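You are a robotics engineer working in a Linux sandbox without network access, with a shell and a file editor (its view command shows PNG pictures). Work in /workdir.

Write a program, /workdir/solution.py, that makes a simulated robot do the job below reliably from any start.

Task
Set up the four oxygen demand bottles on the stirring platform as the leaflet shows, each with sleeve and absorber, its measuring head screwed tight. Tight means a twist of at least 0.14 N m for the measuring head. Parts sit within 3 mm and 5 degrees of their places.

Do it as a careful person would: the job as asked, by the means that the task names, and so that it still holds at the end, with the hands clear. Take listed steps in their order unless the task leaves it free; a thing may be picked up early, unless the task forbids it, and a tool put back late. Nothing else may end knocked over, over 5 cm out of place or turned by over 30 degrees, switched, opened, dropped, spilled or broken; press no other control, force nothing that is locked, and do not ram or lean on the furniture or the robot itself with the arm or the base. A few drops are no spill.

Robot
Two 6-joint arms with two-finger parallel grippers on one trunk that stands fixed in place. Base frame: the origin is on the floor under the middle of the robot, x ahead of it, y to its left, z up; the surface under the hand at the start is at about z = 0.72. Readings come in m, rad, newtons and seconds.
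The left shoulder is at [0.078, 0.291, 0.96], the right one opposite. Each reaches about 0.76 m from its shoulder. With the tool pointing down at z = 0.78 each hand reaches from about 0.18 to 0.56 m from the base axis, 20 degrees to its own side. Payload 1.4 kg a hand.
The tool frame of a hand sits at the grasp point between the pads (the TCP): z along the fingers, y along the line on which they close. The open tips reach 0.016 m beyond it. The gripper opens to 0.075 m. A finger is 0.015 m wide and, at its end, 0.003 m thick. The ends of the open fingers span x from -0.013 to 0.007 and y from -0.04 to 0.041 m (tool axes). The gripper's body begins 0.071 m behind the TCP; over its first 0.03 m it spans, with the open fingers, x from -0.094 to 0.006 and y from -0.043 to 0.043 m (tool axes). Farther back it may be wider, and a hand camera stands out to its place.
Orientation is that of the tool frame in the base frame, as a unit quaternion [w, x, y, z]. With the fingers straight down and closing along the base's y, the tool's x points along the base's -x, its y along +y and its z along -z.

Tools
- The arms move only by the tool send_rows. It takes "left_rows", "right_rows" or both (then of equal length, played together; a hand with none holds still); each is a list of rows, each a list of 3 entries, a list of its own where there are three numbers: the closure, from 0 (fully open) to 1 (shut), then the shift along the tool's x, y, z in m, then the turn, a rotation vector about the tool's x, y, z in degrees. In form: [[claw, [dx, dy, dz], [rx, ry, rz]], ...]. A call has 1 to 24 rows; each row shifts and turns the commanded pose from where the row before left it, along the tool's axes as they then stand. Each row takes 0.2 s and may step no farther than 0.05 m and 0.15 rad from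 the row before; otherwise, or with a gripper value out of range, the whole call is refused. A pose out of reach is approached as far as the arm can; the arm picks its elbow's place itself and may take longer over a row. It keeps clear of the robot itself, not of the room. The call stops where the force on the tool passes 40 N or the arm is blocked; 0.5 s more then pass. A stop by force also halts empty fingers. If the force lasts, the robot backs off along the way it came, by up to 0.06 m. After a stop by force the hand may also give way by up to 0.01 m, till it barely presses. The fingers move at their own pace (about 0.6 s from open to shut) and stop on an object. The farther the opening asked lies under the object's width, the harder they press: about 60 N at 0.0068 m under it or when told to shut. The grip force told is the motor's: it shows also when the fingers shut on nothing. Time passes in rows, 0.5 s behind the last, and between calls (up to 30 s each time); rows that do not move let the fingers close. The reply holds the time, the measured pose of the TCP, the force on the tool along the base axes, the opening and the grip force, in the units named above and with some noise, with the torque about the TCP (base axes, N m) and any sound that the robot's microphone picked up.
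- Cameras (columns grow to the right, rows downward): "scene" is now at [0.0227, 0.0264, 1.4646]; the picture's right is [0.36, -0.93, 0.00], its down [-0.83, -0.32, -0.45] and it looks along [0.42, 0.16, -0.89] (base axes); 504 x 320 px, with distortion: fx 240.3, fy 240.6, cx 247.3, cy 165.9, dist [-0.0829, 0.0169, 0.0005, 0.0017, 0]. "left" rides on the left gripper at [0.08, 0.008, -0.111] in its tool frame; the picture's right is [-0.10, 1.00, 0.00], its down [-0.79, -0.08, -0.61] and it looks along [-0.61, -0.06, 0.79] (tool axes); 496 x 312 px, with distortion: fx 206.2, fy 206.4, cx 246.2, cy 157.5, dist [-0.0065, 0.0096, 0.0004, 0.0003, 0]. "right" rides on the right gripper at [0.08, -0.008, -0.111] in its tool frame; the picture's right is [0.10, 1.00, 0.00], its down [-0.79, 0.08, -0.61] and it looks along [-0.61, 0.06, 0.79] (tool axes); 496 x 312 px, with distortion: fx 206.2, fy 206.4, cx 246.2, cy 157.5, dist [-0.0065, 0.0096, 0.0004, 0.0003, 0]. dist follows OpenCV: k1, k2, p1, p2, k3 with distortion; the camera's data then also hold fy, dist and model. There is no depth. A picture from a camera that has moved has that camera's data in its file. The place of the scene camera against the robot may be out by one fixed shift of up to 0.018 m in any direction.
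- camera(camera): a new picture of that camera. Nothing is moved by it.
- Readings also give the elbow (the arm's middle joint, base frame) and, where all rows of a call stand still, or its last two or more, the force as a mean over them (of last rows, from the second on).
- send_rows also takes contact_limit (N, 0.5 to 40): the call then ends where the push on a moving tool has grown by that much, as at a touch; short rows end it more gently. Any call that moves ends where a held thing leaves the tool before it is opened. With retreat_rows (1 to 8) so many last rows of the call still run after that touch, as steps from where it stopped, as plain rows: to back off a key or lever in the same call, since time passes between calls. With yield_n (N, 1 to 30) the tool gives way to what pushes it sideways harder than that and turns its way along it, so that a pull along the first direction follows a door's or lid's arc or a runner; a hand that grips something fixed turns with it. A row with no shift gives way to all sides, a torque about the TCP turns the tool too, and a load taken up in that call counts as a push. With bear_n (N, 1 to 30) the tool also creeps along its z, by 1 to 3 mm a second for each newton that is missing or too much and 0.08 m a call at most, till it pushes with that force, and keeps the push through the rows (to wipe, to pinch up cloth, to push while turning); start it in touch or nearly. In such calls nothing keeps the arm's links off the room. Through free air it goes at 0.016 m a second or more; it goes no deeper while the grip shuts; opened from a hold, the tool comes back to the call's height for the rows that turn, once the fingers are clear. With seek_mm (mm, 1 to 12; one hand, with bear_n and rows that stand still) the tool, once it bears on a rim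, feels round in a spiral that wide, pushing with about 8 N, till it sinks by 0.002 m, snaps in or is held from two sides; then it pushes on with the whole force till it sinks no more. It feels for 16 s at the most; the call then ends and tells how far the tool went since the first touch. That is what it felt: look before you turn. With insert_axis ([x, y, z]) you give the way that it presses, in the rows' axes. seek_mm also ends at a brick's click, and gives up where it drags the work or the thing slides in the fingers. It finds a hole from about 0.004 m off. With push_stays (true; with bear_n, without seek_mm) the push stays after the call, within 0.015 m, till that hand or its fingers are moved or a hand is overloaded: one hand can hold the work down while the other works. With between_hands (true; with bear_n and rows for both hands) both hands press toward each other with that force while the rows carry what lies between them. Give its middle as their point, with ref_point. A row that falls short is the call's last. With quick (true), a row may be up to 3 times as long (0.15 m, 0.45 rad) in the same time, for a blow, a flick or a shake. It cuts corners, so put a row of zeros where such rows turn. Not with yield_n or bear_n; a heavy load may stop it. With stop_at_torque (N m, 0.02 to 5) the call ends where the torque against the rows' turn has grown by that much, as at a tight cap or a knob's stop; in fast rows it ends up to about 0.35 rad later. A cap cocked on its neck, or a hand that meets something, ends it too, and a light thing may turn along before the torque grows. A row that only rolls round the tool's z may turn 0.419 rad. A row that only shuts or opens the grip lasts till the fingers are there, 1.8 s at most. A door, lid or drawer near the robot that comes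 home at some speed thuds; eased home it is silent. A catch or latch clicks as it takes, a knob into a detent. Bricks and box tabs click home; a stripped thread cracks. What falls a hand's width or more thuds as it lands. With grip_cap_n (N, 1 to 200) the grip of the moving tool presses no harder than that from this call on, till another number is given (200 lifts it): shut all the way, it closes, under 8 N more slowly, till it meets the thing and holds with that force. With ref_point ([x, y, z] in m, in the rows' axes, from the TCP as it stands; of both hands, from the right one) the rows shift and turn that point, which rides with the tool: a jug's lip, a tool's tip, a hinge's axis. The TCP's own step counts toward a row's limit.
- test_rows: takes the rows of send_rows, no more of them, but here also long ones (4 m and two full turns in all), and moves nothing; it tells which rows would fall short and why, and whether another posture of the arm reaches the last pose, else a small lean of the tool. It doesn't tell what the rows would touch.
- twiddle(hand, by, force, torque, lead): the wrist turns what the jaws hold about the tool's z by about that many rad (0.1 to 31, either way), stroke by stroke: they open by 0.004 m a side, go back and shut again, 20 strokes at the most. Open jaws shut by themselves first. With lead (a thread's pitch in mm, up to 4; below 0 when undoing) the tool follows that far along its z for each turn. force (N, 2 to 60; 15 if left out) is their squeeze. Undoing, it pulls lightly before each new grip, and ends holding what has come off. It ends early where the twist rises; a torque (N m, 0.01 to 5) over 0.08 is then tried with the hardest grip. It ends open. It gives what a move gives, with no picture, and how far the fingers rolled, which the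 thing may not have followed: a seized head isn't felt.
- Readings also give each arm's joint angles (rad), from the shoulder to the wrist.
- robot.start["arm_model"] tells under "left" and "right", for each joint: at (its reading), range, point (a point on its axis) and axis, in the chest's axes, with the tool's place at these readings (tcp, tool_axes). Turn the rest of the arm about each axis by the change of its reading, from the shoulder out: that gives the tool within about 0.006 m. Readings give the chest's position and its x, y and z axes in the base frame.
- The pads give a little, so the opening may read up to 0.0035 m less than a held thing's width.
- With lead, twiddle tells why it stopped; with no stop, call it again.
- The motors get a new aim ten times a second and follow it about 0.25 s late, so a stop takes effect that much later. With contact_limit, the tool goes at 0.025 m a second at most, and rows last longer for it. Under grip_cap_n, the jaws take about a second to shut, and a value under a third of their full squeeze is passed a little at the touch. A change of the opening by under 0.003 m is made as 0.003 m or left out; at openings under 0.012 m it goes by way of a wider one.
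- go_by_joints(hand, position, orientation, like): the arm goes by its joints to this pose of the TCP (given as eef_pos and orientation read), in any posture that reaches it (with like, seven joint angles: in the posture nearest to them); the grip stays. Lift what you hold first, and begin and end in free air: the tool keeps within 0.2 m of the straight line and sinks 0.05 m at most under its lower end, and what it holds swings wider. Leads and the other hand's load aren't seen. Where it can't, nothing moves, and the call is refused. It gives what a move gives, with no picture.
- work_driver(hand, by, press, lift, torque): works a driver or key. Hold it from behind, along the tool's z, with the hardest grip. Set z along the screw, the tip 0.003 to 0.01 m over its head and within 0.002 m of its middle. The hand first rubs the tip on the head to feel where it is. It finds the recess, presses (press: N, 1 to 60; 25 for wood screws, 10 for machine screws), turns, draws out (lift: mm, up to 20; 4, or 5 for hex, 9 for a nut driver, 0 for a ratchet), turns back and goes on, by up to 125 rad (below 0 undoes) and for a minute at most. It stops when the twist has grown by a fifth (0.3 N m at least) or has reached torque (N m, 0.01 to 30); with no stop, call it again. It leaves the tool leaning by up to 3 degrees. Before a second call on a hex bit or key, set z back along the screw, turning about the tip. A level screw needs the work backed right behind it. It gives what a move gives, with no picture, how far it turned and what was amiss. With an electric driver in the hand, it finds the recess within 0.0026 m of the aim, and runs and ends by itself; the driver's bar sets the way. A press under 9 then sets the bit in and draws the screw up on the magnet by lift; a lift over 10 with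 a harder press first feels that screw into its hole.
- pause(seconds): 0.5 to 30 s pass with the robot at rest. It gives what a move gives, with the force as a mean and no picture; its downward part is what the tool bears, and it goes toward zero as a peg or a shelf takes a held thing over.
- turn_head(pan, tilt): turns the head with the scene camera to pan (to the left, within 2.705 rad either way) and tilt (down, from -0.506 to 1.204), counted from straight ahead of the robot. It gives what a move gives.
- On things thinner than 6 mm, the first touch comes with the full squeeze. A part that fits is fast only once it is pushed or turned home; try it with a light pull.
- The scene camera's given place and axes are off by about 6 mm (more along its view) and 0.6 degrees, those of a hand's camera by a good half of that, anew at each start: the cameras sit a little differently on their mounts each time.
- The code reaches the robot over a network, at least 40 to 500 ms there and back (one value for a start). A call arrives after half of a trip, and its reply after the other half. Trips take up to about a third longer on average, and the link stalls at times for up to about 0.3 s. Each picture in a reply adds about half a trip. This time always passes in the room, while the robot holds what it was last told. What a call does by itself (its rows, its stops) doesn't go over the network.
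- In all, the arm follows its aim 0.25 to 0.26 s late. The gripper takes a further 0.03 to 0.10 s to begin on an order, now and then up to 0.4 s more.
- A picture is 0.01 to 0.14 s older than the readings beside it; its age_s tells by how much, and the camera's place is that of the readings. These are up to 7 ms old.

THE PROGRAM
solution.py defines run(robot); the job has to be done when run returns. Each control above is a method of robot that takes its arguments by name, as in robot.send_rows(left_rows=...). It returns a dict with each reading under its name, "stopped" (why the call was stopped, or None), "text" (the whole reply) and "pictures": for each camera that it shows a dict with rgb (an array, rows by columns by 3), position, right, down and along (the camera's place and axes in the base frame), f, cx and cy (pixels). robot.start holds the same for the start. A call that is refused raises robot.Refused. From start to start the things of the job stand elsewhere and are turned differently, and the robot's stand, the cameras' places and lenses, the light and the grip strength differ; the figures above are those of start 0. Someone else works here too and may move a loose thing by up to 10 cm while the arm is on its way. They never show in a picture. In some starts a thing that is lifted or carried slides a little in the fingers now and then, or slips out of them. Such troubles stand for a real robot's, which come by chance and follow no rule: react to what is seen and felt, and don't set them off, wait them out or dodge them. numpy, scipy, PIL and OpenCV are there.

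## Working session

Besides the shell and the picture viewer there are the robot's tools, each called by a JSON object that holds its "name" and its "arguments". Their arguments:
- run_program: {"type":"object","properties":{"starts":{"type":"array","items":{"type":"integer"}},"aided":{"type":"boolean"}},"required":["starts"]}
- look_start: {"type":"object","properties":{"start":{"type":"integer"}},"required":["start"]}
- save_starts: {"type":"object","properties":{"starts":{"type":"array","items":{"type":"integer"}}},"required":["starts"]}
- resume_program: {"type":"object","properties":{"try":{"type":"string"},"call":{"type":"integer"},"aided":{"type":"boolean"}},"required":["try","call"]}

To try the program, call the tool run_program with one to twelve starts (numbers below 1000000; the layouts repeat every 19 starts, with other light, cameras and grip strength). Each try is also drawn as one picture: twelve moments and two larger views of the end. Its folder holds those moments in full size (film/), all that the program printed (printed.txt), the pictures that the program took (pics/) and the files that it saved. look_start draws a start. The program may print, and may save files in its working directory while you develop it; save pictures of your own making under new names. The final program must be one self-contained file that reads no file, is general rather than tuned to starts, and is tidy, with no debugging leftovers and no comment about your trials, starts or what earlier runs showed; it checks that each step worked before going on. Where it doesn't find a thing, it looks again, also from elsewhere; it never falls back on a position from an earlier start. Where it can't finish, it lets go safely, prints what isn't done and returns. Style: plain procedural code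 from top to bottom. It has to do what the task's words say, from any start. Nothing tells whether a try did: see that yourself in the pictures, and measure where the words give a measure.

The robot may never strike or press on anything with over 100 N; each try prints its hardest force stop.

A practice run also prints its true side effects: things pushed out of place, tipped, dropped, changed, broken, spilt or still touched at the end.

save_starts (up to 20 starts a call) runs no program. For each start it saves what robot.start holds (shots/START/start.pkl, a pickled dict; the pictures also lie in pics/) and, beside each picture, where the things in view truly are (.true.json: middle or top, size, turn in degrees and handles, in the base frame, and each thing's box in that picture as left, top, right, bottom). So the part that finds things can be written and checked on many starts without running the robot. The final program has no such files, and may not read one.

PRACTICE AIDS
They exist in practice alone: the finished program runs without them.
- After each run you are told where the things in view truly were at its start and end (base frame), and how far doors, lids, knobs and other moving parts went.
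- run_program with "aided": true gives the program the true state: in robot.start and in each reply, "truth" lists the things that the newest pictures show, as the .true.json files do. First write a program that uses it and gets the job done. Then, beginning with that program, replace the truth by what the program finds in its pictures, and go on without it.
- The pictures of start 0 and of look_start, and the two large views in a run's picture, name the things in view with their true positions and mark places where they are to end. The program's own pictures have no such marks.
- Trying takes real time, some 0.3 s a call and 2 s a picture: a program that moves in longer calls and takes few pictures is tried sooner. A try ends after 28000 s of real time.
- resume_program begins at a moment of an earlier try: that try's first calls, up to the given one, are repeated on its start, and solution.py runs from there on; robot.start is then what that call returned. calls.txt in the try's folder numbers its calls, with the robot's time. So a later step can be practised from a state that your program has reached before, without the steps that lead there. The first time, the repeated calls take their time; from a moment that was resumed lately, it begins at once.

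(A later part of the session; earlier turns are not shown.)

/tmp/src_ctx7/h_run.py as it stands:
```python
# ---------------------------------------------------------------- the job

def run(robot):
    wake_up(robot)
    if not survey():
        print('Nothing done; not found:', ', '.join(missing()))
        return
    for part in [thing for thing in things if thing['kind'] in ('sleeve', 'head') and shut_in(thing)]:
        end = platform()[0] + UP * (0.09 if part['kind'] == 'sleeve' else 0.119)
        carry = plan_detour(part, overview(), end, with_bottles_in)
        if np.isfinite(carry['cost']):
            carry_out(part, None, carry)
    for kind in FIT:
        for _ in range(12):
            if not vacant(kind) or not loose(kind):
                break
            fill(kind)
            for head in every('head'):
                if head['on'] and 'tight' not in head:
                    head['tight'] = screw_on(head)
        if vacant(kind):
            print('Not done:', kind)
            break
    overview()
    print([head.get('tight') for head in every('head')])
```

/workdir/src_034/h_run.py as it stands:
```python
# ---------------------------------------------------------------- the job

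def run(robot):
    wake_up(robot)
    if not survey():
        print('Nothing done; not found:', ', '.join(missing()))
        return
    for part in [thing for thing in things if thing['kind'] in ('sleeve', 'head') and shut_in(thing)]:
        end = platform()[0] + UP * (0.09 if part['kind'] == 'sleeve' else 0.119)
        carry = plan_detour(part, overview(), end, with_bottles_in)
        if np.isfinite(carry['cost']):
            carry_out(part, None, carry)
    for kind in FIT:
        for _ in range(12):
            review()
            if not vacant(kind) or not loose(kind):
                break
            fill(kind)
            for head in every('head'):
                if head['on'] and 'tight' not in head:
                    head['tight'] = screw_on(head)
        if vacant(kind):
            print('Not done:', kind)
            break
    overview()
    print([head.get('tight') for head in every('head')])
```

```bash
cd /workdir && cat src/e_plan.py
```

```text
# ---------------------------------------------------------------- planning

TILTS = np.radians(np.arange(-40, 91, 5))
SLANTS = np.radians(np.arange(-176, 181, 4))
TURNS = np.radians(np.arange(-104, 105, 8))
DETOUR = 4.0


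def by_the_tips(slant):
    """Whether a slant is among those that reach farthest along the bench."""
    return np.abs(slant - np.radians(66)) < 0.05


def grip_pose(kind, place, axis, azimuth, slant):
    """The hand's pose for gripping a part, with the fingers at a slant to its axis.

    Small parts go between the tips, and so does a head at the slants that reach farthest.
    """
    azimuth, slant = np.broadcast_arrays(aligned(axis, azimuth), slant)
    axes = tool(azimuth, slant - pitch(axis, azimuth))
    cos, sin, degrees = np.cos(slant), np.sin(slant), np.degrees(slant)
    x, z, height = 0 * cos, 0 * cos, 0 * cos + 0.077
    if kind == 'head':
        z = 0.019 * by_the_tips(slant)
        height = np.interp(np.abs(degrees), [100, 120], [0.038, 0.026]) + z / 2
    elif kind != 'bottle':
        x = 0.0067 * sin - 0.002 * cos
        z = 0.012 - 0.006 * ramp(np.abs(degrees), 60, 72) * (kind == 'sleeve')
        tips = 0.016 * cos + np.maximum(0.0067 * sin, -0.004 * sin)
        height = (0.028 if kind == 'sleeve' else 0.038) + tips - x * sin - z * cos
    return place + height[..., None] * axis - x[..., None] * axes[..., 0] - z[..., None] * axes[..., 2], axes


def strain(hand, points, axes, opening, boxes, rise):
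    """A cost for working at each pose; infinite where the hand doesn't fit in or doesn't reach."""
    margin = np.minimum(*[joint_margin(hand, points + UP * z, axes) for z in (0, rise)])
    cost, within = np.full(margin.shape, np.inf), (margin > 0.005) & (axes[..., 2, 2] < 0.02)
    centres, radii = arm_balls(hand, points[within], axes[within], opening)
    above = centres[..., 2] - radii - TABLE
    above[:, :2 * len(FINGER_BALLS)] += 0.003
    gap = np.minimum(box_gap(centres, radii, boxes), above.min(-1))
    over_racks = above[:, 2 * len(FINGER_BALLS):].min(-1)
    cost[within] = np.where(gap > 0.003, 4 * np.exp(-gap / 0.008) + ramp(over_racks, 0.035, 0.01)
                            + 2 * np.exp(-margin[within] / 0.08), np.inf)
    return cost


def grip_costs(kind, place, axis, boxes):
    """The cost of gripping a part by hand, slant and turn; what has failed there costs more."""
    costs = []
    for hand in SIDE:
        azimuths = aligned(axis, bearing(shoulder(hand), place) + TURNS)
        tilts = (SLANTS[:, None] - pitch(axis, azimuths) + np.pi) % (2 * np.pi) - np.pi
        easy = np.abs(tilts - 0.4) < 1.2
        points, axes = grip_pose(kind, place, axis, azimuths, SLANTS[:, None])
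        cost = np.where(easy, 0.4 * TURNS ** 2 + 0.4 * (tilts - 0.45) ** 2, np.inf)
        cost[easy] += strain(hand, points[easy], axes[easy], gap_of(GRIP[kind]['claw']), boxes,
                             max(GRIP[kind]['hover'], 0.05))
        cost += by_the_tips(SLANTS[:, None]) * (kind == 'head')
        for spot, same_hand, slant, azimuth in job['failed'][kind]:
            unlike = ((SLANTS[:, None] - slant) / 0.2) ** 2 + ((azimuths - aligned(axis, azimuth)) / 0.3) ** 2
            cost += (distance(spot, place) < 0.02) * (0.5 + (hand == same_hand) * np.exp(-unlike))
        costs.append(cost)
    return np.array(costs)


def best_carry(start, start_costs, end, end_costs):
    """The cheapest hand, slant and azimuths for carrying a part between two places."""
    total = start_costs.min(-1) + end_costs.min(-1)
    best = np.unravel_index(total.argmin(), total.shape)
    hand = list(SIDE)[best[0]]
    return {'cost': total.min(), 'hand': hand, 'slant': SLANTS[best[1]], 'end': end,
            'take': bearing(shoulder(hand), start) + TURNS[start_costs[best].argmin()],
            'give': bearing(shoulder(hand), end) + TURNS[end_costs[best].argmin()]}


def part_on(support, kind):
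    return next((thing for thing in every(kind) if thing['on'] is support), None)


def vacant(kind):
    """What still waits for a part of this kind, from the side farthest from where those stand."""
    supports = [thing for thing in every(FIT[kind]['on'])
                if (thing['on'] or kind == 'bottle') and not part_on(thing, kind)]
    return sorted(supports, key=lambda thing: foot(thing)[1], reverse=kind in ('absorber', 'head'))


def next_carry(kind):
    """The part to take next, so that the others can follow, its support and how to carry it."""
    parts, supports, filled, carries = loose(kind), vacant(kind), [], []
    for part, support in itertools.product(parts, supports):
        if distance(foot(part), foot(support)) < 0.03:
            parts, supports = [part], [support]
    for support in supports[:len(parts)]:
        end = foot(support) + UP * FIT[kind]['let go']
        gone = [foot(part) for part in parts if filled]
        there = grip_costs(kind, end, UP, obstacles(gone + [end]) + filled)
        carries.append([])
        for part in parts:
            here = grip_costs(kind, *foot_and_axis(part), obstacles(gone + [foot(part)]) + filled)
            carry = best_carry(foot(part), here, end, there)
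            carry['least'] = min(carry['cost'], here.min() + there.min() + DETOUR,
                                 100 if filled else 1000)
            carry['direct'] = carry['cost'] < here.min() + there.min() + DETOUR
            carries[-1].append(carry)
        filled = filled + posts(kind, end)
    order = min(itertools.permutations(range(len(parts)), len(carries)),
                key=lambda order: sum(row[i]['least'] for row, i in zip(carries, order)))
    return parts[order[0]], supports[0], carries[0][order[0]]


def bare_spots(view, part, axis):
    """Spots among the parts' first places that are seen to have room for a part with this axis."""
    x, y = np.meshgrid(np.arange(0.22, 0.75, 0.035), np.arange(-0.3, 0.6, 0.035))
    spots = np.stack([x.ravel(), y.ravel(), np.full(x.size, TABLE)], 1)
    bench = cv2.convexHull(np.float32(job['homes'][:, :2]))
    spots = spots[[cv2.pointPolygonTest(bench, tuple(spot[:2]), True) > -0.03 for spot in spots]]
    along = np.outer([-1, 1], axis * [1, 1, 0]) * max(HEIGHT[part['kind']] / 2 - 0.025, 0)
    spots = spots[box_gap(spots[:, None] + along, 0.05, obstacles([foot(part)])) > 0]
    patch = np.vstack([end + heading(np.arange(16) * np.pi / 8) * radius
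                       for end in along for radius in (0.01, 0.02, 0.03, 0.04)])
    light = np.log(cv2.GaussianBlur(view['rgb'].mean(2), (0, 0), 1) + 4)
    rough = np.abs(light - cv2.GaussianBlur(light, (0, 0), 2.5))
    rough *= cv2.erode(unexplained(view, [part]), np.ones((11, 11)))
    roughness = sample(rough, pixels(view, spots[:, None] + patch)).max(1)
    plain = roughness < max(np.percentile(roughness, 25) * 1.5, 0.02)
    return spots[plain & ~hidden_by_robot(view, spots[:, None] + patch).any(1)]


def plan_detour(part, view, end, later):
    """How to carry a part to a bare spot, from which it can go on to its end among later boxes.

    A fallen part is laid down there at the heading that suits; this may take more than one detour.
    """
    kind, (start, axis) = part['kind'], foot_and_axis(part)
    boxes, later_boxes = obstacles([start]), later([start])
    here = grip_costs(kind, start, axis, boxes)
    there = grip_costs(kind, end, UP, later([start, end]))
    best = {'cost': np.inf}
    for frame in [np.eye(3)] if upright(axis) else fallen_frames(kind, 30):
        stops = resting_feet(kind, bare_spots(view, part, frame[:, 2]), frame[:, 2])
        stops = stops[np.argsort(distance(stops, start) + 1.5 * distance(stops, end))]
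        for stop in stops[distance(stops, start) > 0.03][:70 if upright(axis) else 25]:
            carry = best_carry(start, here, stop, grip_costs(kind, stop, frame[:, 2], boxes))
            if carry['cost'] < best['cost']:
                onward = grip_costs(kind, stop, frame[:, 2], later_boxes)
                carry['cost'] += min(best_carry(stop, onward, end, there)['cost'],
                                     onward.min() + there.min() + 3 * DETOUR)
                best = min(best, dict(carry, frame=frame), key=lambda option: option['cost'])
    return best


def with_bottles_in(clear_at):
    """The obstacles as they will be once the bottles stand in the rings."""
    boxes = obstacles(list(clear_at) + [foot(bottle) for bottle in loose('bottle')])
    for ring in every('ring'):
        if all(distance(foot(ring), place) > 0.02 for place in clear_at):
            boxes = boxes + posts('bottle', foot(ring))
    return boxes


def shut_in(part):
    """Whether the bottles, once in the rings, will be badly in the way of taking this part."""
    now, later = [grip_costs(part['kind'], *foot_and_axis(part), boxes([foot(part)])).min()
                  for boxes in (obstacles, with_bottles_in)]
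    return later > now + 2.5


def viewpoint(hand, spot, beside=None, steepness=0.15):
    """A free pose from which the hand's camera sees a spot, well aside of another eye if given."""
    grid = np.meshgrid(np.arange(0.2, 0.62, 0.04), bearing(shoulder(hand), spot) + TURNS * 0.7,
                       np.arange(0.88, 1.05, 0.04), 0, np.arange(0.0, 1.1, 0.2))
    polar = np.stack([values.ravel() for values in grid], 1)
    polar[:, 3] = (bearing(from_polar(hand, polar)[0], spot) - polar[:, 1] + np.pi) % (2 * np.pi) - np.pi
    points, axes = from_polar(hand, polar)
    place, turn = arms[hand]['mount']
    rays = points + axes @ place - spot
    right, down, along = -np.einsum('ni,nij->jn', rays, axes @ turn)
    merit = 1 / (np.linalg.norm(rays, axis=1) + 0.1) * (1 - 0.1 * polar[:, 3] ** 2)
    if beside is not None:
        merit *= np.linalg.norm(np.cross(unit(rays), unit(beside - spot)), axis=1) ** 2
    merit *= ((np.abs(right) < 0.2 * along) & (np.abs(down) < 0.45 * along) & (along > 0.19)
              & (unit(rays)[:, 2] > steepness) & (joint_margin(hand, points, axes) > 0.05))
    best = np.argsort(-merit)[:min(np.count_nonzero(merit), 600)]
    centres, radii = arm_balls(hand, points[best], axes[best], FULL_OPENING)
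    other = arm_balls(OTHER[hand], *hand_frame(OTHER[hand])[:2], arms[OTHER[hand]]['opening'])
    free = ((box_gap(centres, radii, obstacles()) > 0.035) & (ball_gap(centres, radii, *other) > 0.05)
            & ((centres[..., 2] - radii).min(-1) > TABLE + 0.13))
    sight = spot + unit(rays[best])[:, None] * np.arange(0.035, 0.3, 0.015)[:, None]
    width = np.zeros(sight.shape[1])
    room = np.minimum(box_gap(sight, width, obstacles([spot])), ball_gap(sight, width, *other))
    merit = merit[best] * free * (0.1 + ramp(room, -0.005, 0.015))
    return (points[best[merit.argmax()]], axes[best[merit.argmax()]]) if merit.any() else None


def turning_pose(head, azimuth, tilt, height, short):
    """The hand's pose for gripping a head on its bottle at some height, short of the head's axis."""
    axes = tool(azimuth, tilt)
    return foot(head) + UP * height - axes[..., 2] * short, axes


def turning_costs(hand, head, height, short):
    """The cost of gripping a head on its bottle, by tilt and turn, and the poses for it."""
    poses = turning_pose(head, bearing(shoulder(hand), foot(head)) + TURNS, TILTS[:, None], height, short)
    return strain(hand, *poses, gap_of(0.15), obstacles([foot(head)]), 0.035), poses


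def plan_strokes(head):
    """The hand, grip and azimuths that give the longest easy stroke for running a head down."""
    best = (-np.inf, None)
    for hand in SIDE:
        costs = turning_costs(hand, head, 0.038, 0.0)[0] + 0.2 * TURNS ** 2 + 0.3 * np.abs(TILTS[:, None])
        for steps in range(2, 16):
            worst = np.lib.stride_tricks.sliding_window_view(costs, steps + 1, 1).max(-1)
            tilt, last = np.unravel_index(worst.argmin(), worst.shape)
            azimuths = bearing(shoulder(hand), foot(head)) + TURNS[[last + steps, last]]
            option = (1.2 * np.log(steps) - worst.min(), (hand, (TILTS[tilt], 0.038, 0.0), *azimuths))
            best = max(best, option, key=lambda option: option[0])
    return best[1]


def holding_pose(bottle, azimuth, tilt):
    axes = tool(azimuth, tilt)
    return foot(bottle) + UP * 0.077 - axes[..., 2] * 0.008, axes


def plan_tightening(head):
    """Poses for one hand to hold the bottle while the other turns the head in short strokes."""
    best = (np.inf, None)
    for hand, (short, steps, drawback) in itertools.product(SIDE, [(0.005, 3, 0), (0.011, 3, 1), (0.012, 2, 3)]):
        holder, place = OTHER[hand], foot(head)
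        grid = np.meshgrid(bearing(shoulder(holder), place) + TURNS, np.radians([66, 70, 74, 78, 82]))
        azimuths, tilts = [values.ravel() for values in grid]
        points, axes = holding_pose(head['on'], azimuths, tilts)
        holds = strain(holder, points, axes, gap_of(0.1), obstacles([place]), 0.1) + drawback
        costs, poses = turning_costs(hand, head, 0.048, short)
        within = np.isfinite(costs)
        balls = arm_balls(hand, *[part[within] for part in poses], gap_of(0.2))
        for i in np.argsort(holds):
            if holds[i] >= best[0]:
                break
            gap = ball_gap(*balls, *arm_balls(holder, points[i], axes[i], 2 * RADIUS['bottle']))
            total = costs + holds[i]
            total[within] += np.where(gap > 0.004, 4 * np.exp(-gap / 0.012), np.inf)
            worst = np.lib.stride_tricks.sliding_window_view(total, steps + 1, 1).max(-1)
            tilt, last = np.unravel_index(worst.argmin(), worst.shape)
            turns = bearing(shoulder(hand), place) + TURNS[[last + steps, last]]
            option = (worst.min(), (hand, (TILTS[tilt], 0.048, short), *turns, (azimuths[i], tilts[i])))
            best = min(best, option, key=lambda option: option[0])
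    return best[1]
```

```bash
cd /workdir && cat src/g_handle.py src/h_run.py
```

```text
# ---------------------------------------------------------------- taking and placing

def attach(thing, hand):
    """From now on count a gripped thing from the hand; the pads have centred it between them."""
    (point, axes, hand_slopes), (place, own_axes, slopes) = hand_frame(hand), thing_frame(thing)
    out = unit(np.cross(axes[:, 1], own_axes[:, 2]))
    frame = np.column_stack([out, axes[:, 1], np.cross(out, axes[:, 1])])
    slopes = frame.T @ (slopes - carried(hand_slopes, place - point))[:3] * [[1], [0], [1]]
    restate(thing['at'], np.r_[(place - point) @ frame * [1, 0, 1], 0, 0],
            [0.0007, 0.0003, 0.0005, 0.008, 0.015], np.eye(5, 3) @ slopes)
    arms[hand]['load'] = GRIP[thing['kind']]['weight']
    thing.update(frame=axes.T @ frame, hand=hand, on=None)


def detach(thing, support, frame=np.eye(3)):
    """A thing that is let go should rest on its support or, without one, on the bench below it."""
    kind, (place, _, slopes) = thing['kind'], thing_frame(support or thing)
    place[2] = place[2] + FIT[kind]['rest'] if support else resting_feet(kind, place, frame[:, 2])[2]
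    rest_at(thing, place, frame, [FIT[kind]['aside']] * 2 + [0.004 if support else 0.0005, 0.02],
            slopes[:3] * [[1], [1], [0]])


def stand(thing, support):
    """Note that a thing is known to rest upright on this support."""
    place, _, slopes = thing_frame(support)
    restate(thing['at'][2:], [place[2] + FIT[thing['kind']]['rest'], 0, 0], [0.0004, 0.006, 0.006],
            slopes[2:5] * [[1], [0], [0]])
    thing['on'] = support


def holding(hand, kind):
    return GRIP[kind]['least'] < arms[hand]['opening'] < 2 * RADIUS[kind] + 0.006


def close_in(hand, kind, marks, pose, hover):
    """Bring the open fingers down to a pose, looking as they go; False if the marks given don't show."""
    if not travel(hand, pose()[0] + UP * hover, pose()[1]):
        return False
    if not shown(marks, [hand]) and marks and not shown(marks, [hand]):
        marks[0]['missed'] += 3
        return False
    settle(hand, pose()[0] + UP * hover, pose()[1], aside=0.002, above=0.004)
    line(hand, *pose())
    leeway = GRIP[kind]['leeway']
    if settle(hand, *pose(), aside=0.0012, above=leeway + 0.001):
        look(hand)
        if settle(hand, *pose(), (0, 0, 0.008), 0.0008, leeway):
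            return True
    lift(hand, hover)
    return False


def take(part, hand, azimuth, slant):
    """Grip a part and lift it clear; False, with the hand empty and clear, if that didn't work."""
    kind, grip = part['kind'], GRIP[part['kind']]
    park(OTHER[hand])
    set_claw(hand, grip['claw'], grip_cap_n=grip['squeeze'])
    if not close_in(hand, kind, [part], lambda: grip_pose(kind, *foot_and_axis(part), azimuth, slant),
                    grip['hover']):
        return False
    set_claw(hand, 1.0)
    attach(part, hand)
    if holding(hand, kind):
        lift(hand, 0.045, 0.008)
    return holding(hand, kind)


def held_at(hand, place, azimuth, axis=UP):
    """The hand's pose that gives the held part this place and axis, and the lever to its foot."""
    (point, axes, _), (spot, own_axis) = hand_frame(hand), foot_and_axis(held(hand))
    lever, own_axis, azimuth = (spot - point) @ axes, own_axis @ axes, aligned(axis, azimuth)
    axes = tool(azimuth, np.arctan2(-own_axis[0], -own_axis[2]) - pitch(axis, azimuth))
    return place - axes @ lever, axes, lever


def watch(hand, spot):
    """Bring the other hand's camera to see a spot from the side; return the cameras that see it."""
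    other = OTHER[hand]
    pose = viewpoint(other, spot, camera_frame({'camera': hand})[0])
    if not pose:
        return [hand, 'scene']
    set_claw(other, 0.0)
    travel(other, *pose)
    return [hand, other]


def line_up(hand, place, way, cameras, support, aside):
    """Trim till the cameras show the held part at its place; False if they don't show the two."""
    part = held(hand)
    if np.linalg.norm(place() - foot(part)) > 0.015:
        line(hand, *held_at(hand, place(), *way)[:2], 0.006)
    for _ in range(5):
        settle(hand, *held_at(hand, place(), *way), aside=0.7 * aside, above=0.0015)
        unsettle(part, 0.15)
        views = [look(camera) for camera in cameras]
        if not all(any(shows(view, thing) for view in views) for thing in (part, support) if thing):
            return False
        error = place() - foot(part)
        if np.hypot(*error[:2]) < aside and abs(error[2]) < 0.0025:
            break
    return np.hypot(*error[:2]) < 2.5 * aside and abs(error[2]) < 0.004


def lower(hand, place, way, slack):
    """Lower the held part's foot to a place; False if it is held up by more than the slack."""
    part = held(hand)
    line(hand, *held_at(hand, place, *way)[:2], 0.004)
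    for _ in range(2):
        if foot(part)[2] - place[2] > slack:
            work_down(hand, 0.006)
    return foot(part)[2] - place[2] < slack


def insert(hand, support, way, cameras):
    """Lower the held part into or onto its support, trying again where it lands on the rim."""
    part = held(hand)
    fit = FIT[part['kind']]

    def at(height):
        return lambda: foot(support) + UP * height

    def deepest():
        point, axes, _ = hand_frame(hand)
        tips = point[2] + (FINGER[4:7] @ axes[2]).min()
        return max(fit['let go'], fit['rim'] + 0.0025 + foot(part)[2] - tips)

    for _ in range(4):
        if not holding(hand, part['kind']):
            return False
        unsettle(part, 0.7)
        if (line_up(hand, at(fit['clear'] + 0.012), way, cameras, support, 0.002)
                and line_up(hand, at(fit['rim'] + 0.004), way, cameras, support, fit['aside'])
                and lower(hand, at(fit['rim'] - 0.009)(), way, 0.005)):
            lower(hand, at(deepest())(), way, 0.004)
            if foot(part)[2] < at(max(deepest(), fit['rest']) + 0.005)()[2]:
                return True
        lift(hand, at(fit['clear'] + 0.012)()[2] - foot(part)[2], 0.006)
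        unsettle(part, 1.5)
        unsettle(support, 0.7)
    return False


def let_go(hand, support, frame=np.eye(3)):
    """Take the weight off the hand, open it and lift it clear of the part."""
    part = held(hand)
    arms[hand]['load'] = 0.0
    lift(hand, 0.0)
    detach(part, support, frame)
    set_claw(hand, GRIP[part['kind']]['claw'])
    lift(hand, GRIP[part['kind']]['hover'], 0.008)


def inspect(thing):
    """Look at a thing with one hand's camera after the other; whether one of them shows it."""
    hands = sorted(SIDE, key=lambda hand: distance(shoulder(hand), foot(thing)))
    return any(shows(view, thing) for hand in hands for view in close_up(hand, middle_of(thing), thing['kind'] == 'absorber'))


def plugged(view, sleeve):
    """Whether a view shows a sleeve in whose mouth something covers the red of the bore."""
    mouth = pixels(view, foot(sleeve)[None] + UP * HEIGHT['sleeve'])
    return (shows(view, sleeve) and view['fits'][id(sleeve)]['share'] > 0.4
            and sample(view['free'], mouth)[0] > 0.99 and sample(view['maps']['sleeve'], mouth)[0] < 0.1)


def seated(part, support, cameras):
    """Whether some camera shows a part upright in the middle of its support, at the right height."""
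    for hand in (None, *SIDE):
        detach(part, support)
        views = close_up(hand, middle_of(part)) if hand else [look(camera) for camera in cameras]
        place, axis = foot_and_axis(part)
        right = (distance(place, foot(support)) < 0.0045 and axis[2] > np.cos(0.08)
                 and abs(place[2] - foot(support)[2] - FIT[part['kind']]['rest']) < 0.0035)
        if any(right and shows(view, part) or part['kind'] == 'absorber' and plugged(view, support)
               for view in views):
            if not right:
                detach(part, support)
            stand(part, support)
            return True
    part['missed'] += 3
    return False


def put_on(hand, support, azimuth):
    """Carry the held part to its support, put it in or on, and see that it sits right."""
    part = held(hand)
    fit = FIT[part['kind']]
    travel(hand, *held_at(hand, foot(support) + UP * (fit['clear'] + 0.02), azimuth)[:2])
    if not holding(hand, part['kind']):
        return False
    cameras = watch(hand, foot(support) + UP * (fit['rim'] + 0.005))
    if not insert(hand, support, (azimuth, UP), cameras) and holding(hand, part['kind']):
        return False
    let_go(hand, support)
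    return seated(part, support, cameras)


def put_down(hand, place, azimuth, frame):
    """Stand or lay the held part at a free place, with the axes of this frame."""
    part, way = held(hand), (azimuth, frame[:, 2])
    park(OTHER[hand])
    travel(hand, *held_at(hand, place + UP * 0.05, *way)[:2])
    cameras = watch(hand, place + frame[:, 2] * HEIGHT[part['kind']] / 2 + UP * 0.015)
    if not holding(hand, part['kind']):
        return False
    unsettle(part, 0.7)
    above = 0.027 if part['kind'] == 'absorber' else 0.012
    line_up(hand, lambda: place + UP * above, way, cameras, None, 0.001)
    lower(hand, place - UP * 0.002, way, 0.004)
    let_go(hand, None, frame)
    return shown([part], cameras)


def carry_out(part, support, carry):
    """Take a part and put it on a support or, without one, on the bench."""
    hand, kind, home, frame = carry['hand'], part['kind'], foot(part), part['frame']
    if not take(part, hand, carry['take'], carry['slant']):
        job['failed'][kind].append((home, hand, carry['slant'], carry['take']))
    elif (put_on(hand, support, carry['give']) if support
          else put_down(hand, carry['end'], carry['give'], carry['frame'])):
        return True
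    else:
        job['failed'][kind].append((carry['end'], hand, carry['slant'], carry['give']))
    if part['hand'] and holding(hand, kind):
        put_down(hand, home, carry['take'], frame)
    recover(part, hand)
    return False


def recover(part, hand):
    """After a failed step, get the hand empty and clear."""
    if part['hand']:
        arms[hand]['load'] = 0.0
        forget(part)
        set_claw(hand, GRIP[part['kind']]['claw'])
        lift(hand, GRIP[part['kind']]['hover'])


def review():
    """Strike off what is no longer at its place and look for it; False if something stays lost."""
    for thing in doubtful():
        if not inspect(thing):
            forget(thing)
    return not missing() or search([overview()])


def fill(kind):
    """Bring a part of this kind to the next support that waits for one."""
    part, support, carry = next_carry(kind)
    if not carry['direct']:
        carry = plan_detour(part, overview(), carry['end'], obstacles)
    return np.isfinite(carry['cost']) and carry_out(part, support if carry.get('direct') else None, carry)


# ---------------------------------------------------------------- screwing

def turn(hand, head, grip, start, end, press=0.0, lead=0.0):
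    """Swing the hand about the head's axis from one azimuth to another."""
    azimuths = np.linspace(start, end, int(abs(end - start) / 0.07) + 3)[1:]
    points, axes = turning_pose(head, azimuths, *grip)
    return follow(hand, joints_for(hand, points + np.outer(azimuths - start, UP * lead), axes), press)


def shaken(head):
    """Note that a head and its bottle may have shifted together, and that the head may have sunk."""
    bottle = head['on']
    loosen(bottle['at'], [0.001, 0.001, 0, 0.005, 0.005])
    place, axes, slopes = thing_frame(bottle)
    lever = axes[:, 2] * (foot(head)[2] - place[2])
    restate(head['at'], np.r_[place + lever, belief['mean'][bottle['at'][3:]]],
            [0.0004, 0.0004, 0.0008, 0.005, 0.005], carried(slopes, lever)[:5])


def regrip(hand, head, grip, start, end):
    """Open, swing back, look at the head and grip it anew."""
    set_claw(hand, 0.15)
    turn(hand, head, grip, end, start)
    settle(hand, *turning_pose(head, start, *grip), aside=0.0012)
    shaken(head)
    look(hand)
    settle(hand, *turning_pose(head, start, *grip), aside=0.001)


def slack_of(head):
    """How far a head stands above the end of its thread."""
    return foot(head)[2] - foot(head['on'])[2] - SCREWED_HEIGHT


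def run_down(head, total, press):
    """Turn a head with one hand, pressing on it so that its bottle stands fast in the ring."""
    plan = plan_strokes(head)
    if not plan:
        return False
    hand, grip, start, end = plan
    park(OTHER[hand])
    set_claw(hand, 0.1, grip_cap_n=60)
    if not close_in(hand, 'head', [head], lambda: turning_pose(head, start, *grip), 0.05):
        return False
    for strokes_left in reversed(range(int(np.ceil(total / (start - end))))):
        set_claw(hand, 1.0)
        give = forward(hand, arms[hand]['q'])[2][2] ** 2 @ (1 / STIFFNESS)
        force = min(press, 0.065 / give)
        lift(hand, 0.0, press=force)
        lead = THREAD_LEAD * (slack_of(head) > 0)
        turn(hand, head, grip, start, end, force, lead)
        belief['mean'][head['at'][2]] -= lead * (start - end)
        line(hand, *turning_pose(head, end, *grip))
        if strokes_left:
            regrip(hand, head, grip, start, end)
    set_claw(hand, 0.1)
    lift(hand, 0.05, 0.008)
    shaken(head)
    look(hand)
    return force


def tighten(head, plan):
    """Hold the bottle with one hand and turn the head with the other till both feel it stop."""
    hand, grip, start, end, hold = plan
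    holder, bottle, tight = OTHER[hand], head['on'], False
    park(*SIDE)
    set_claw(holder, 0.08, grip_cap_n=60)
    if not close_in(holder, 'bottle', [bottle, head], lambda: holding_pose(bottle, *hold), 0.11):
        return False
    set_claw(holder, 1.0)
    set_claw(hand, 0.15, grip_cap_n=60)
    if holding(holder, 'bottle') and close_in(hand, 'head', [], lambda: turning_pose(head, start, *grip), 0.035):
        for _ in range(36):
            set_claw(hand, 1.0)
            azimuth = start
            while azimuth > end + 0.01 and not tight and holding(hand, 'head'):
                turn(hand, head, grip, azimuth, azimuth - 0.06)
                azimuth -= 0.06
                tight = arms[hand]['twist'] - arms[holder]['twist'] > 1.3
            turn(hand, head, grip, azimuth, azimuth + 0.05)
            if tight or not holding(hand, 'head'):
                break
            regrip(hand, head, grip, start, azimuth + 0.05)
        set_claw(hand, 0.15)
        lift(hand, 0.035, 0.008)
    park(hand)
    set_claw(holder, 0.08)
    lift(holder, 0.11, 0.01)
    return tight


def screw_on(head):
    """Run a head down its thread and make it tight; True once that has been felt and seen."""
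    total = THREAD_TURN + 0.8
    for _ in range(3):
        if run_down(head, total, 7.0):
            plan = plan_tightening(head)
            tight = tighten(head, plan) if plan else run_down(head, 2.5, 26.0) > 18
            shaken(head)
            loosen(head['at'][2], 0.003)
            if inspect(head) and tight and slack_of(head) < 0.0025:
                return True
        total = max(slack_of(head), 0) / THREAD_LEAD + 0.8
    return False


# ---------------------------------------------------------------- the job

def clear_the_way():
    """Move aside the parts that the bottles would shut in."""
    for part in [part for part in every('sleeve') + every('head') if shut_in(part)]:
        end = row_of('ring')[0] + UP * FIT[part['kind']]['rest']
        carry = plan_detour(part, overview(), end, with_bottles_in)
        if np.isfinite(carry['cost']):
            carry_out(part, None, carry)


def follow_leaflet():
    """Do the leaflet's steps in their order, and stop at one that can't be finished."""
    for kind in FIT:
        for _ in range(16):
            review()
            if not vacant(kind) or not loose(kind):
                break
            fill(kind)
            for head in every('head'):
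                if head['on'] and 'tight' not in head:
                    head['tight'] = screw_on(head)
        if vacant(kind):
            return


def shortfalls():
    """What isn't done, by what was felt at each step and by a last look at the platform."""
    view = overview()
    notes = [f'{4 - len(every(kind))} of the {kind}s not found' for kind in missing()]
    for kind in FIT:
        count = sum(not thing['on'] for thing in every(kind)) + 4 - len(every(kind))
        notes += [f'{count} of the {kind}s not in place'] * (count > 0)
    for head in [head for head in every('head') if head['on']]:
        if not head.get('tight'):
            notes.append(f'the head at {foot(head)[:2].round(2)} is not known to be tight')
        if not shows(view, head) and not inspect(head):
            notes.append(f'the head at {foot(head)[:2].round(2)} is no longer seen on its bottle')
    return notes


def run(robot):
    wake_up(robot)
    if survey():
        clear_the_way()
        follow_leaflet()
    notes = shortfalls()
    park(*SIDE)
    print('Not done: ' + '; '.join(notes) if notes else 'Done: four bottles set up, with their heads tight.')
```

```bash
cd /workdir && cat src/f_survey.py; cat replay.py; ls; ls runs 2>/dev/null | tail -30
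```

```text
# ---------------------------------------------------------------- looking around

# Reach, swing, height, turn and tilt, as for the left hand.
SEARCH_POSES = [
    ('left', [(0.26, 0.6, 1.02, 0, 0.25), (0.26, -0.3, 1.0, 0, 0.25), (0.4, -0.7, 0.97, 0.7, 0.3),
              (0.36, 0.1, 0.97, -0.6, 0.6)]),
    ('right', [(0.26, 0, 1.02, 0, 0.25), (0.3, -0.7, 1.0, 0, 0.25), (0.42, -0.9, 0.97, 0.7, 0.3),
               (0.36, -0.2, 0.97, -0.6, 0.6)]),
    ('left', [(0.22, 1.1, 0.98, 0, 0.0), (0.34, 0.6, 0.98, 0.3, 0.2), (0.22, 0.2, 0.98, 0, 0.0),
              (0.22, -0.5, 0.98, -0.5, 0.0)]),
    ('right', [(0.22, 0.3, 0.98, 0, 0.0), (0.34, -0.3, 0.98, 0.5, 0.2), (0.24, -0.7, 0.98, -0.3, 0.0)])]


def wake_up(robot):
    """Clear the scene camera's view and find where the hands' cameras sit."""
    job.clear()
    job.update(robot=robot, random=np.random.default_rng(0), leaflet=[], rack=[],
               failed={kind: [] for kind in KINDS})
    things.clear()
    begin_belief()
    take_readings(robot.start)
    first = {}
    for hand, arm in arms.items():
        picture = robot.start['pictures'][hand]
        point, axes, _ = forward(hand, arm['q'])
        arm['mount'] = (picture['position'] - point) @ axes, axes.T @ picture_axes(picture)
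        first[hand] = new_view(hand, picture)
        arm['aim'] = arm['q'].copy()
    for hand in SIDE:
        go_home(hand)
        park(hand)
        locate_mount(hand, [first[hand], photograph(hand)])
    take_readings(robot.turn_head(pan=0.2, tilt=1.03))


def sweep_bench(hand, poses):
    """Take pictures with a hand's camera from these polar poses, given as for the left hand."""
    park(OTHER[hand])
    views = []
    for pose in poses:
        travel(hand, *from_polar(hand, np.multiply(pose, [1, SIDE[hand], 1, SIDE[hand], 1])))
        views.append(keep(look(hand)))
    park(hand)
    return [view for view in views if view['trusted']]


def missing():
    return [kind for kind in KINDS if len(every(kind)) < 4]


def overview():
    """A scene picture with both hands out of it."""
    park(*SIDE)
    job['overview'] = look('scene')
    return job['overview']


def close_up(hand, spot, steep=False):
    """A list of the picture, if any, that a hand can take of a spot from near by."""
    park(OTHER[hand])
    pose = steep and viewpoint(hand, spot, steepness=0.7) or viewpoint(hand, spot)
    return [look(hand)] if pose and travel(hand, *pose) else []


def doubtful():
    """What has been missed in several pictures; once mapped, the rings are taken to stay."""
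    return [thing for thing in things if thing['missed'] >= 3 and not thing['on']
            and (thing['kind'] != 'ring' or 'homes' not in job)]


def find_again(views, kind):
    """Seek the lost parts of a kind, which may have fallen; close-ups settle how they lie."""
    cues = [(kind, 0.8 * HEIGHT[kind]), ('collar' if kind == 'head' else kind, RADIUS[kind])]
    spots = likely_spots(views, kind, cues)
    spots, merit = spots[~unchanged(spots) & (box_gap(spots[:, None], 0.0, BODY) > 0)], None
    for _ in range(8):
        if merit is None:
            spots = spots[untaken(kind, spots)]
            if len(every(kind)) == 4 or not len(spots):
                return
            merit = likeness(views, kind, spots, [np.eye(3)] + fallen_frames(kind, 20)).max(0)
            spots, merit = spots[merit > 0.1], merit[merit > 0.1]
        if merit.max(initial=0) < 0.2:
            return
        spot = spots[merit.argmax()]
        near = distance(spots, spot) < 2.2 * RADIUS[kind]
        score, place, frame = best_fit(views, kind, spots[near])
        if score > 0.5:
            middle = place + frame[:, 2] * HEIGHT[kind] / 2
            for hand in SIDE:
                views += [keep(view) for view in close_up(hand, middle, True) if view['trusted']]
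            score, place, frame = best_fit(views, kind, spots[near])
        if score > (0.8 if kind == 'absorber' else 0.68):
            add_thing(kind, place, frame)
            merit = None
        else:
            merit[near] = 0


def search(views):
    """Find what is missing from the map, from more and more sides; False if something stays so."""
    for count, (hand, poses) in enumerate(SEARCH_POSES):
        views += sweep_bench(hand, poses)
        if not count:
            continue
        for thing in doubtful():
            forget(thing)
        for kind in missing():
            if 'homes' in job:
                find_again(views, kind)
            else:
                detect(views, kind, 0.25)
        if not missing():
            return True
    return False


def survey():
    """Map the bench: first from the head, then with each hand, which also gauges the arms."""
    view = overview()
    detect([view], 'ring', 0.3)
    if len(every('ring')) == 4:
        job['leaflet'] = find_leaflet(view)
    for kind in ('head', 'sleeve', 'bottle'):
        detect([view], kind, 0.35)
    found = search([digest(view)])
    if found:
        job['leaflet'] = job['leaflet'] or find_leaflet(view)
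        job['rack'] = stand_of('absorber', 0.087, 0.023)
        job['first picture'] = view['rgb']
        job['homes'] = np.array([foot(thing) for thing in things])
    return found


import os;os.environ['OMP_NUM_THREADS']=os.environ['OPENBLAS_NUM_THREADS']='1'
from show import *
class Done(BaseException): pass
class Replay:
    class Refused(Exception): pass
    def __init__(s,r,until=10**9,hook=None): s.D=data(r);s.start=s.D['start'];s.n=0;s.until=min(until,len(s.D['log']));s.hook=hook
    def __getattr__(s,name):
        def call(**kw):
            if s.n>=s.until: raise Done()
            n,k,r=s.D['log'][s.n];s.n+=1
            if n!=name: print('diverged',s.n,n,name);raise Done()
            if n=='camera': r=dict(r,pictures={c:dict(p,rgb=cv2.imread(s.D['file'][s.n])[...,::-1].copy()) for c,p in r['pictures'].items()})
            return r
        return call
def program(r=None):
    g={};f=run_dir(r)+'/solution.py' if r else '/workdir/solution.py';os.makedirs('/tmp/rp',exist_ok=True);os.chdir('/tmp/rp');exec(compile(open(f).read(),f,'exec'),g);return g
def replay(g,rob):
    try: g['dev_main'](g['Tap'](rob))
    except (Done,RuntimeError): pass
    os.chdir('/workdir')
ba.pkl
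calls.py
crop.py
crop2.py
dev.py
dev.txt
dist.py
e1.py
e10.py
e11.py
e12.py
e13.py
e14.py
e15.py
e16.py
e17.py
e18.py
e19.py
e2.py
e20.py
e21.py
e22.py
e23.py
e24.py
e25.py
e3.py
e4.py
e5.py
e6.py
e7.py
e8.py
e9.py
ed.py
extra.json
fall
fallen_028_start2005_296.pkl
fallen_030_start2008_1060.pkl
fallen_030_start2016_1240.pkl
fallen_034_start2008_112.pkl
fallen_034_start2016_670.pkl
fallen_034_start2019_510.pkl
finger.pkl
fl.py
geo.py
kin.py
lay.py
lg.sh
lib0.py
lib1.py
lib2.py
mk.sh
mkres.sh
off.py
p1.py
p2.py
p3.py
p4.py
p5.py
p6.py
p7.py
pics
reg.pkl
replay.py
res.py
runs
shots
show.py
sim.py
solution.py
src
src_034
st.py
start0
t1.py
t10.py
t11.py
t12.py
t13.py
t14.py
t15.py
t16.py
t17.py
t18.py
t19.py
t2.py
t20.py
t21.py
t22.py
t23.py
t24.py
t25.py
t26.py
t27.py
t28.py
t29.py
t3.py
t30.py
t31.py
t32.py
t33.py
t34.py
t35.py
t36.py
t37.py
t38.py
t39.py
t4.py
t40.py
t41.py
t42.py
t43.log
t43.py
t44.py
t45.py
t46.py
t47.py
t48.py
t49.py
t5.py
t50.py
t51.py
t52.py
t53.py
t54.py
t6.py
t7.py
t8.py
t9.py
tape.py
tr.py
truth3.py
v
vis0.py
034_start2002
034_start2008
034_start2012
034_start2013
034_start2016
034_start2019
034_start2020
034_start2021
034_start2024
035_start2008
037_start2012
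037_start2021
038_start2021
039_start1995
039_start1996
039_start1999
039_start2004
040_start1995
041_start2004
042_start3
043_start5702
043_start5705
043_start5706
043_start5707
043_start5711
043_start5712
043_start5713
043_start5714
043_start5715
043_start5718
```

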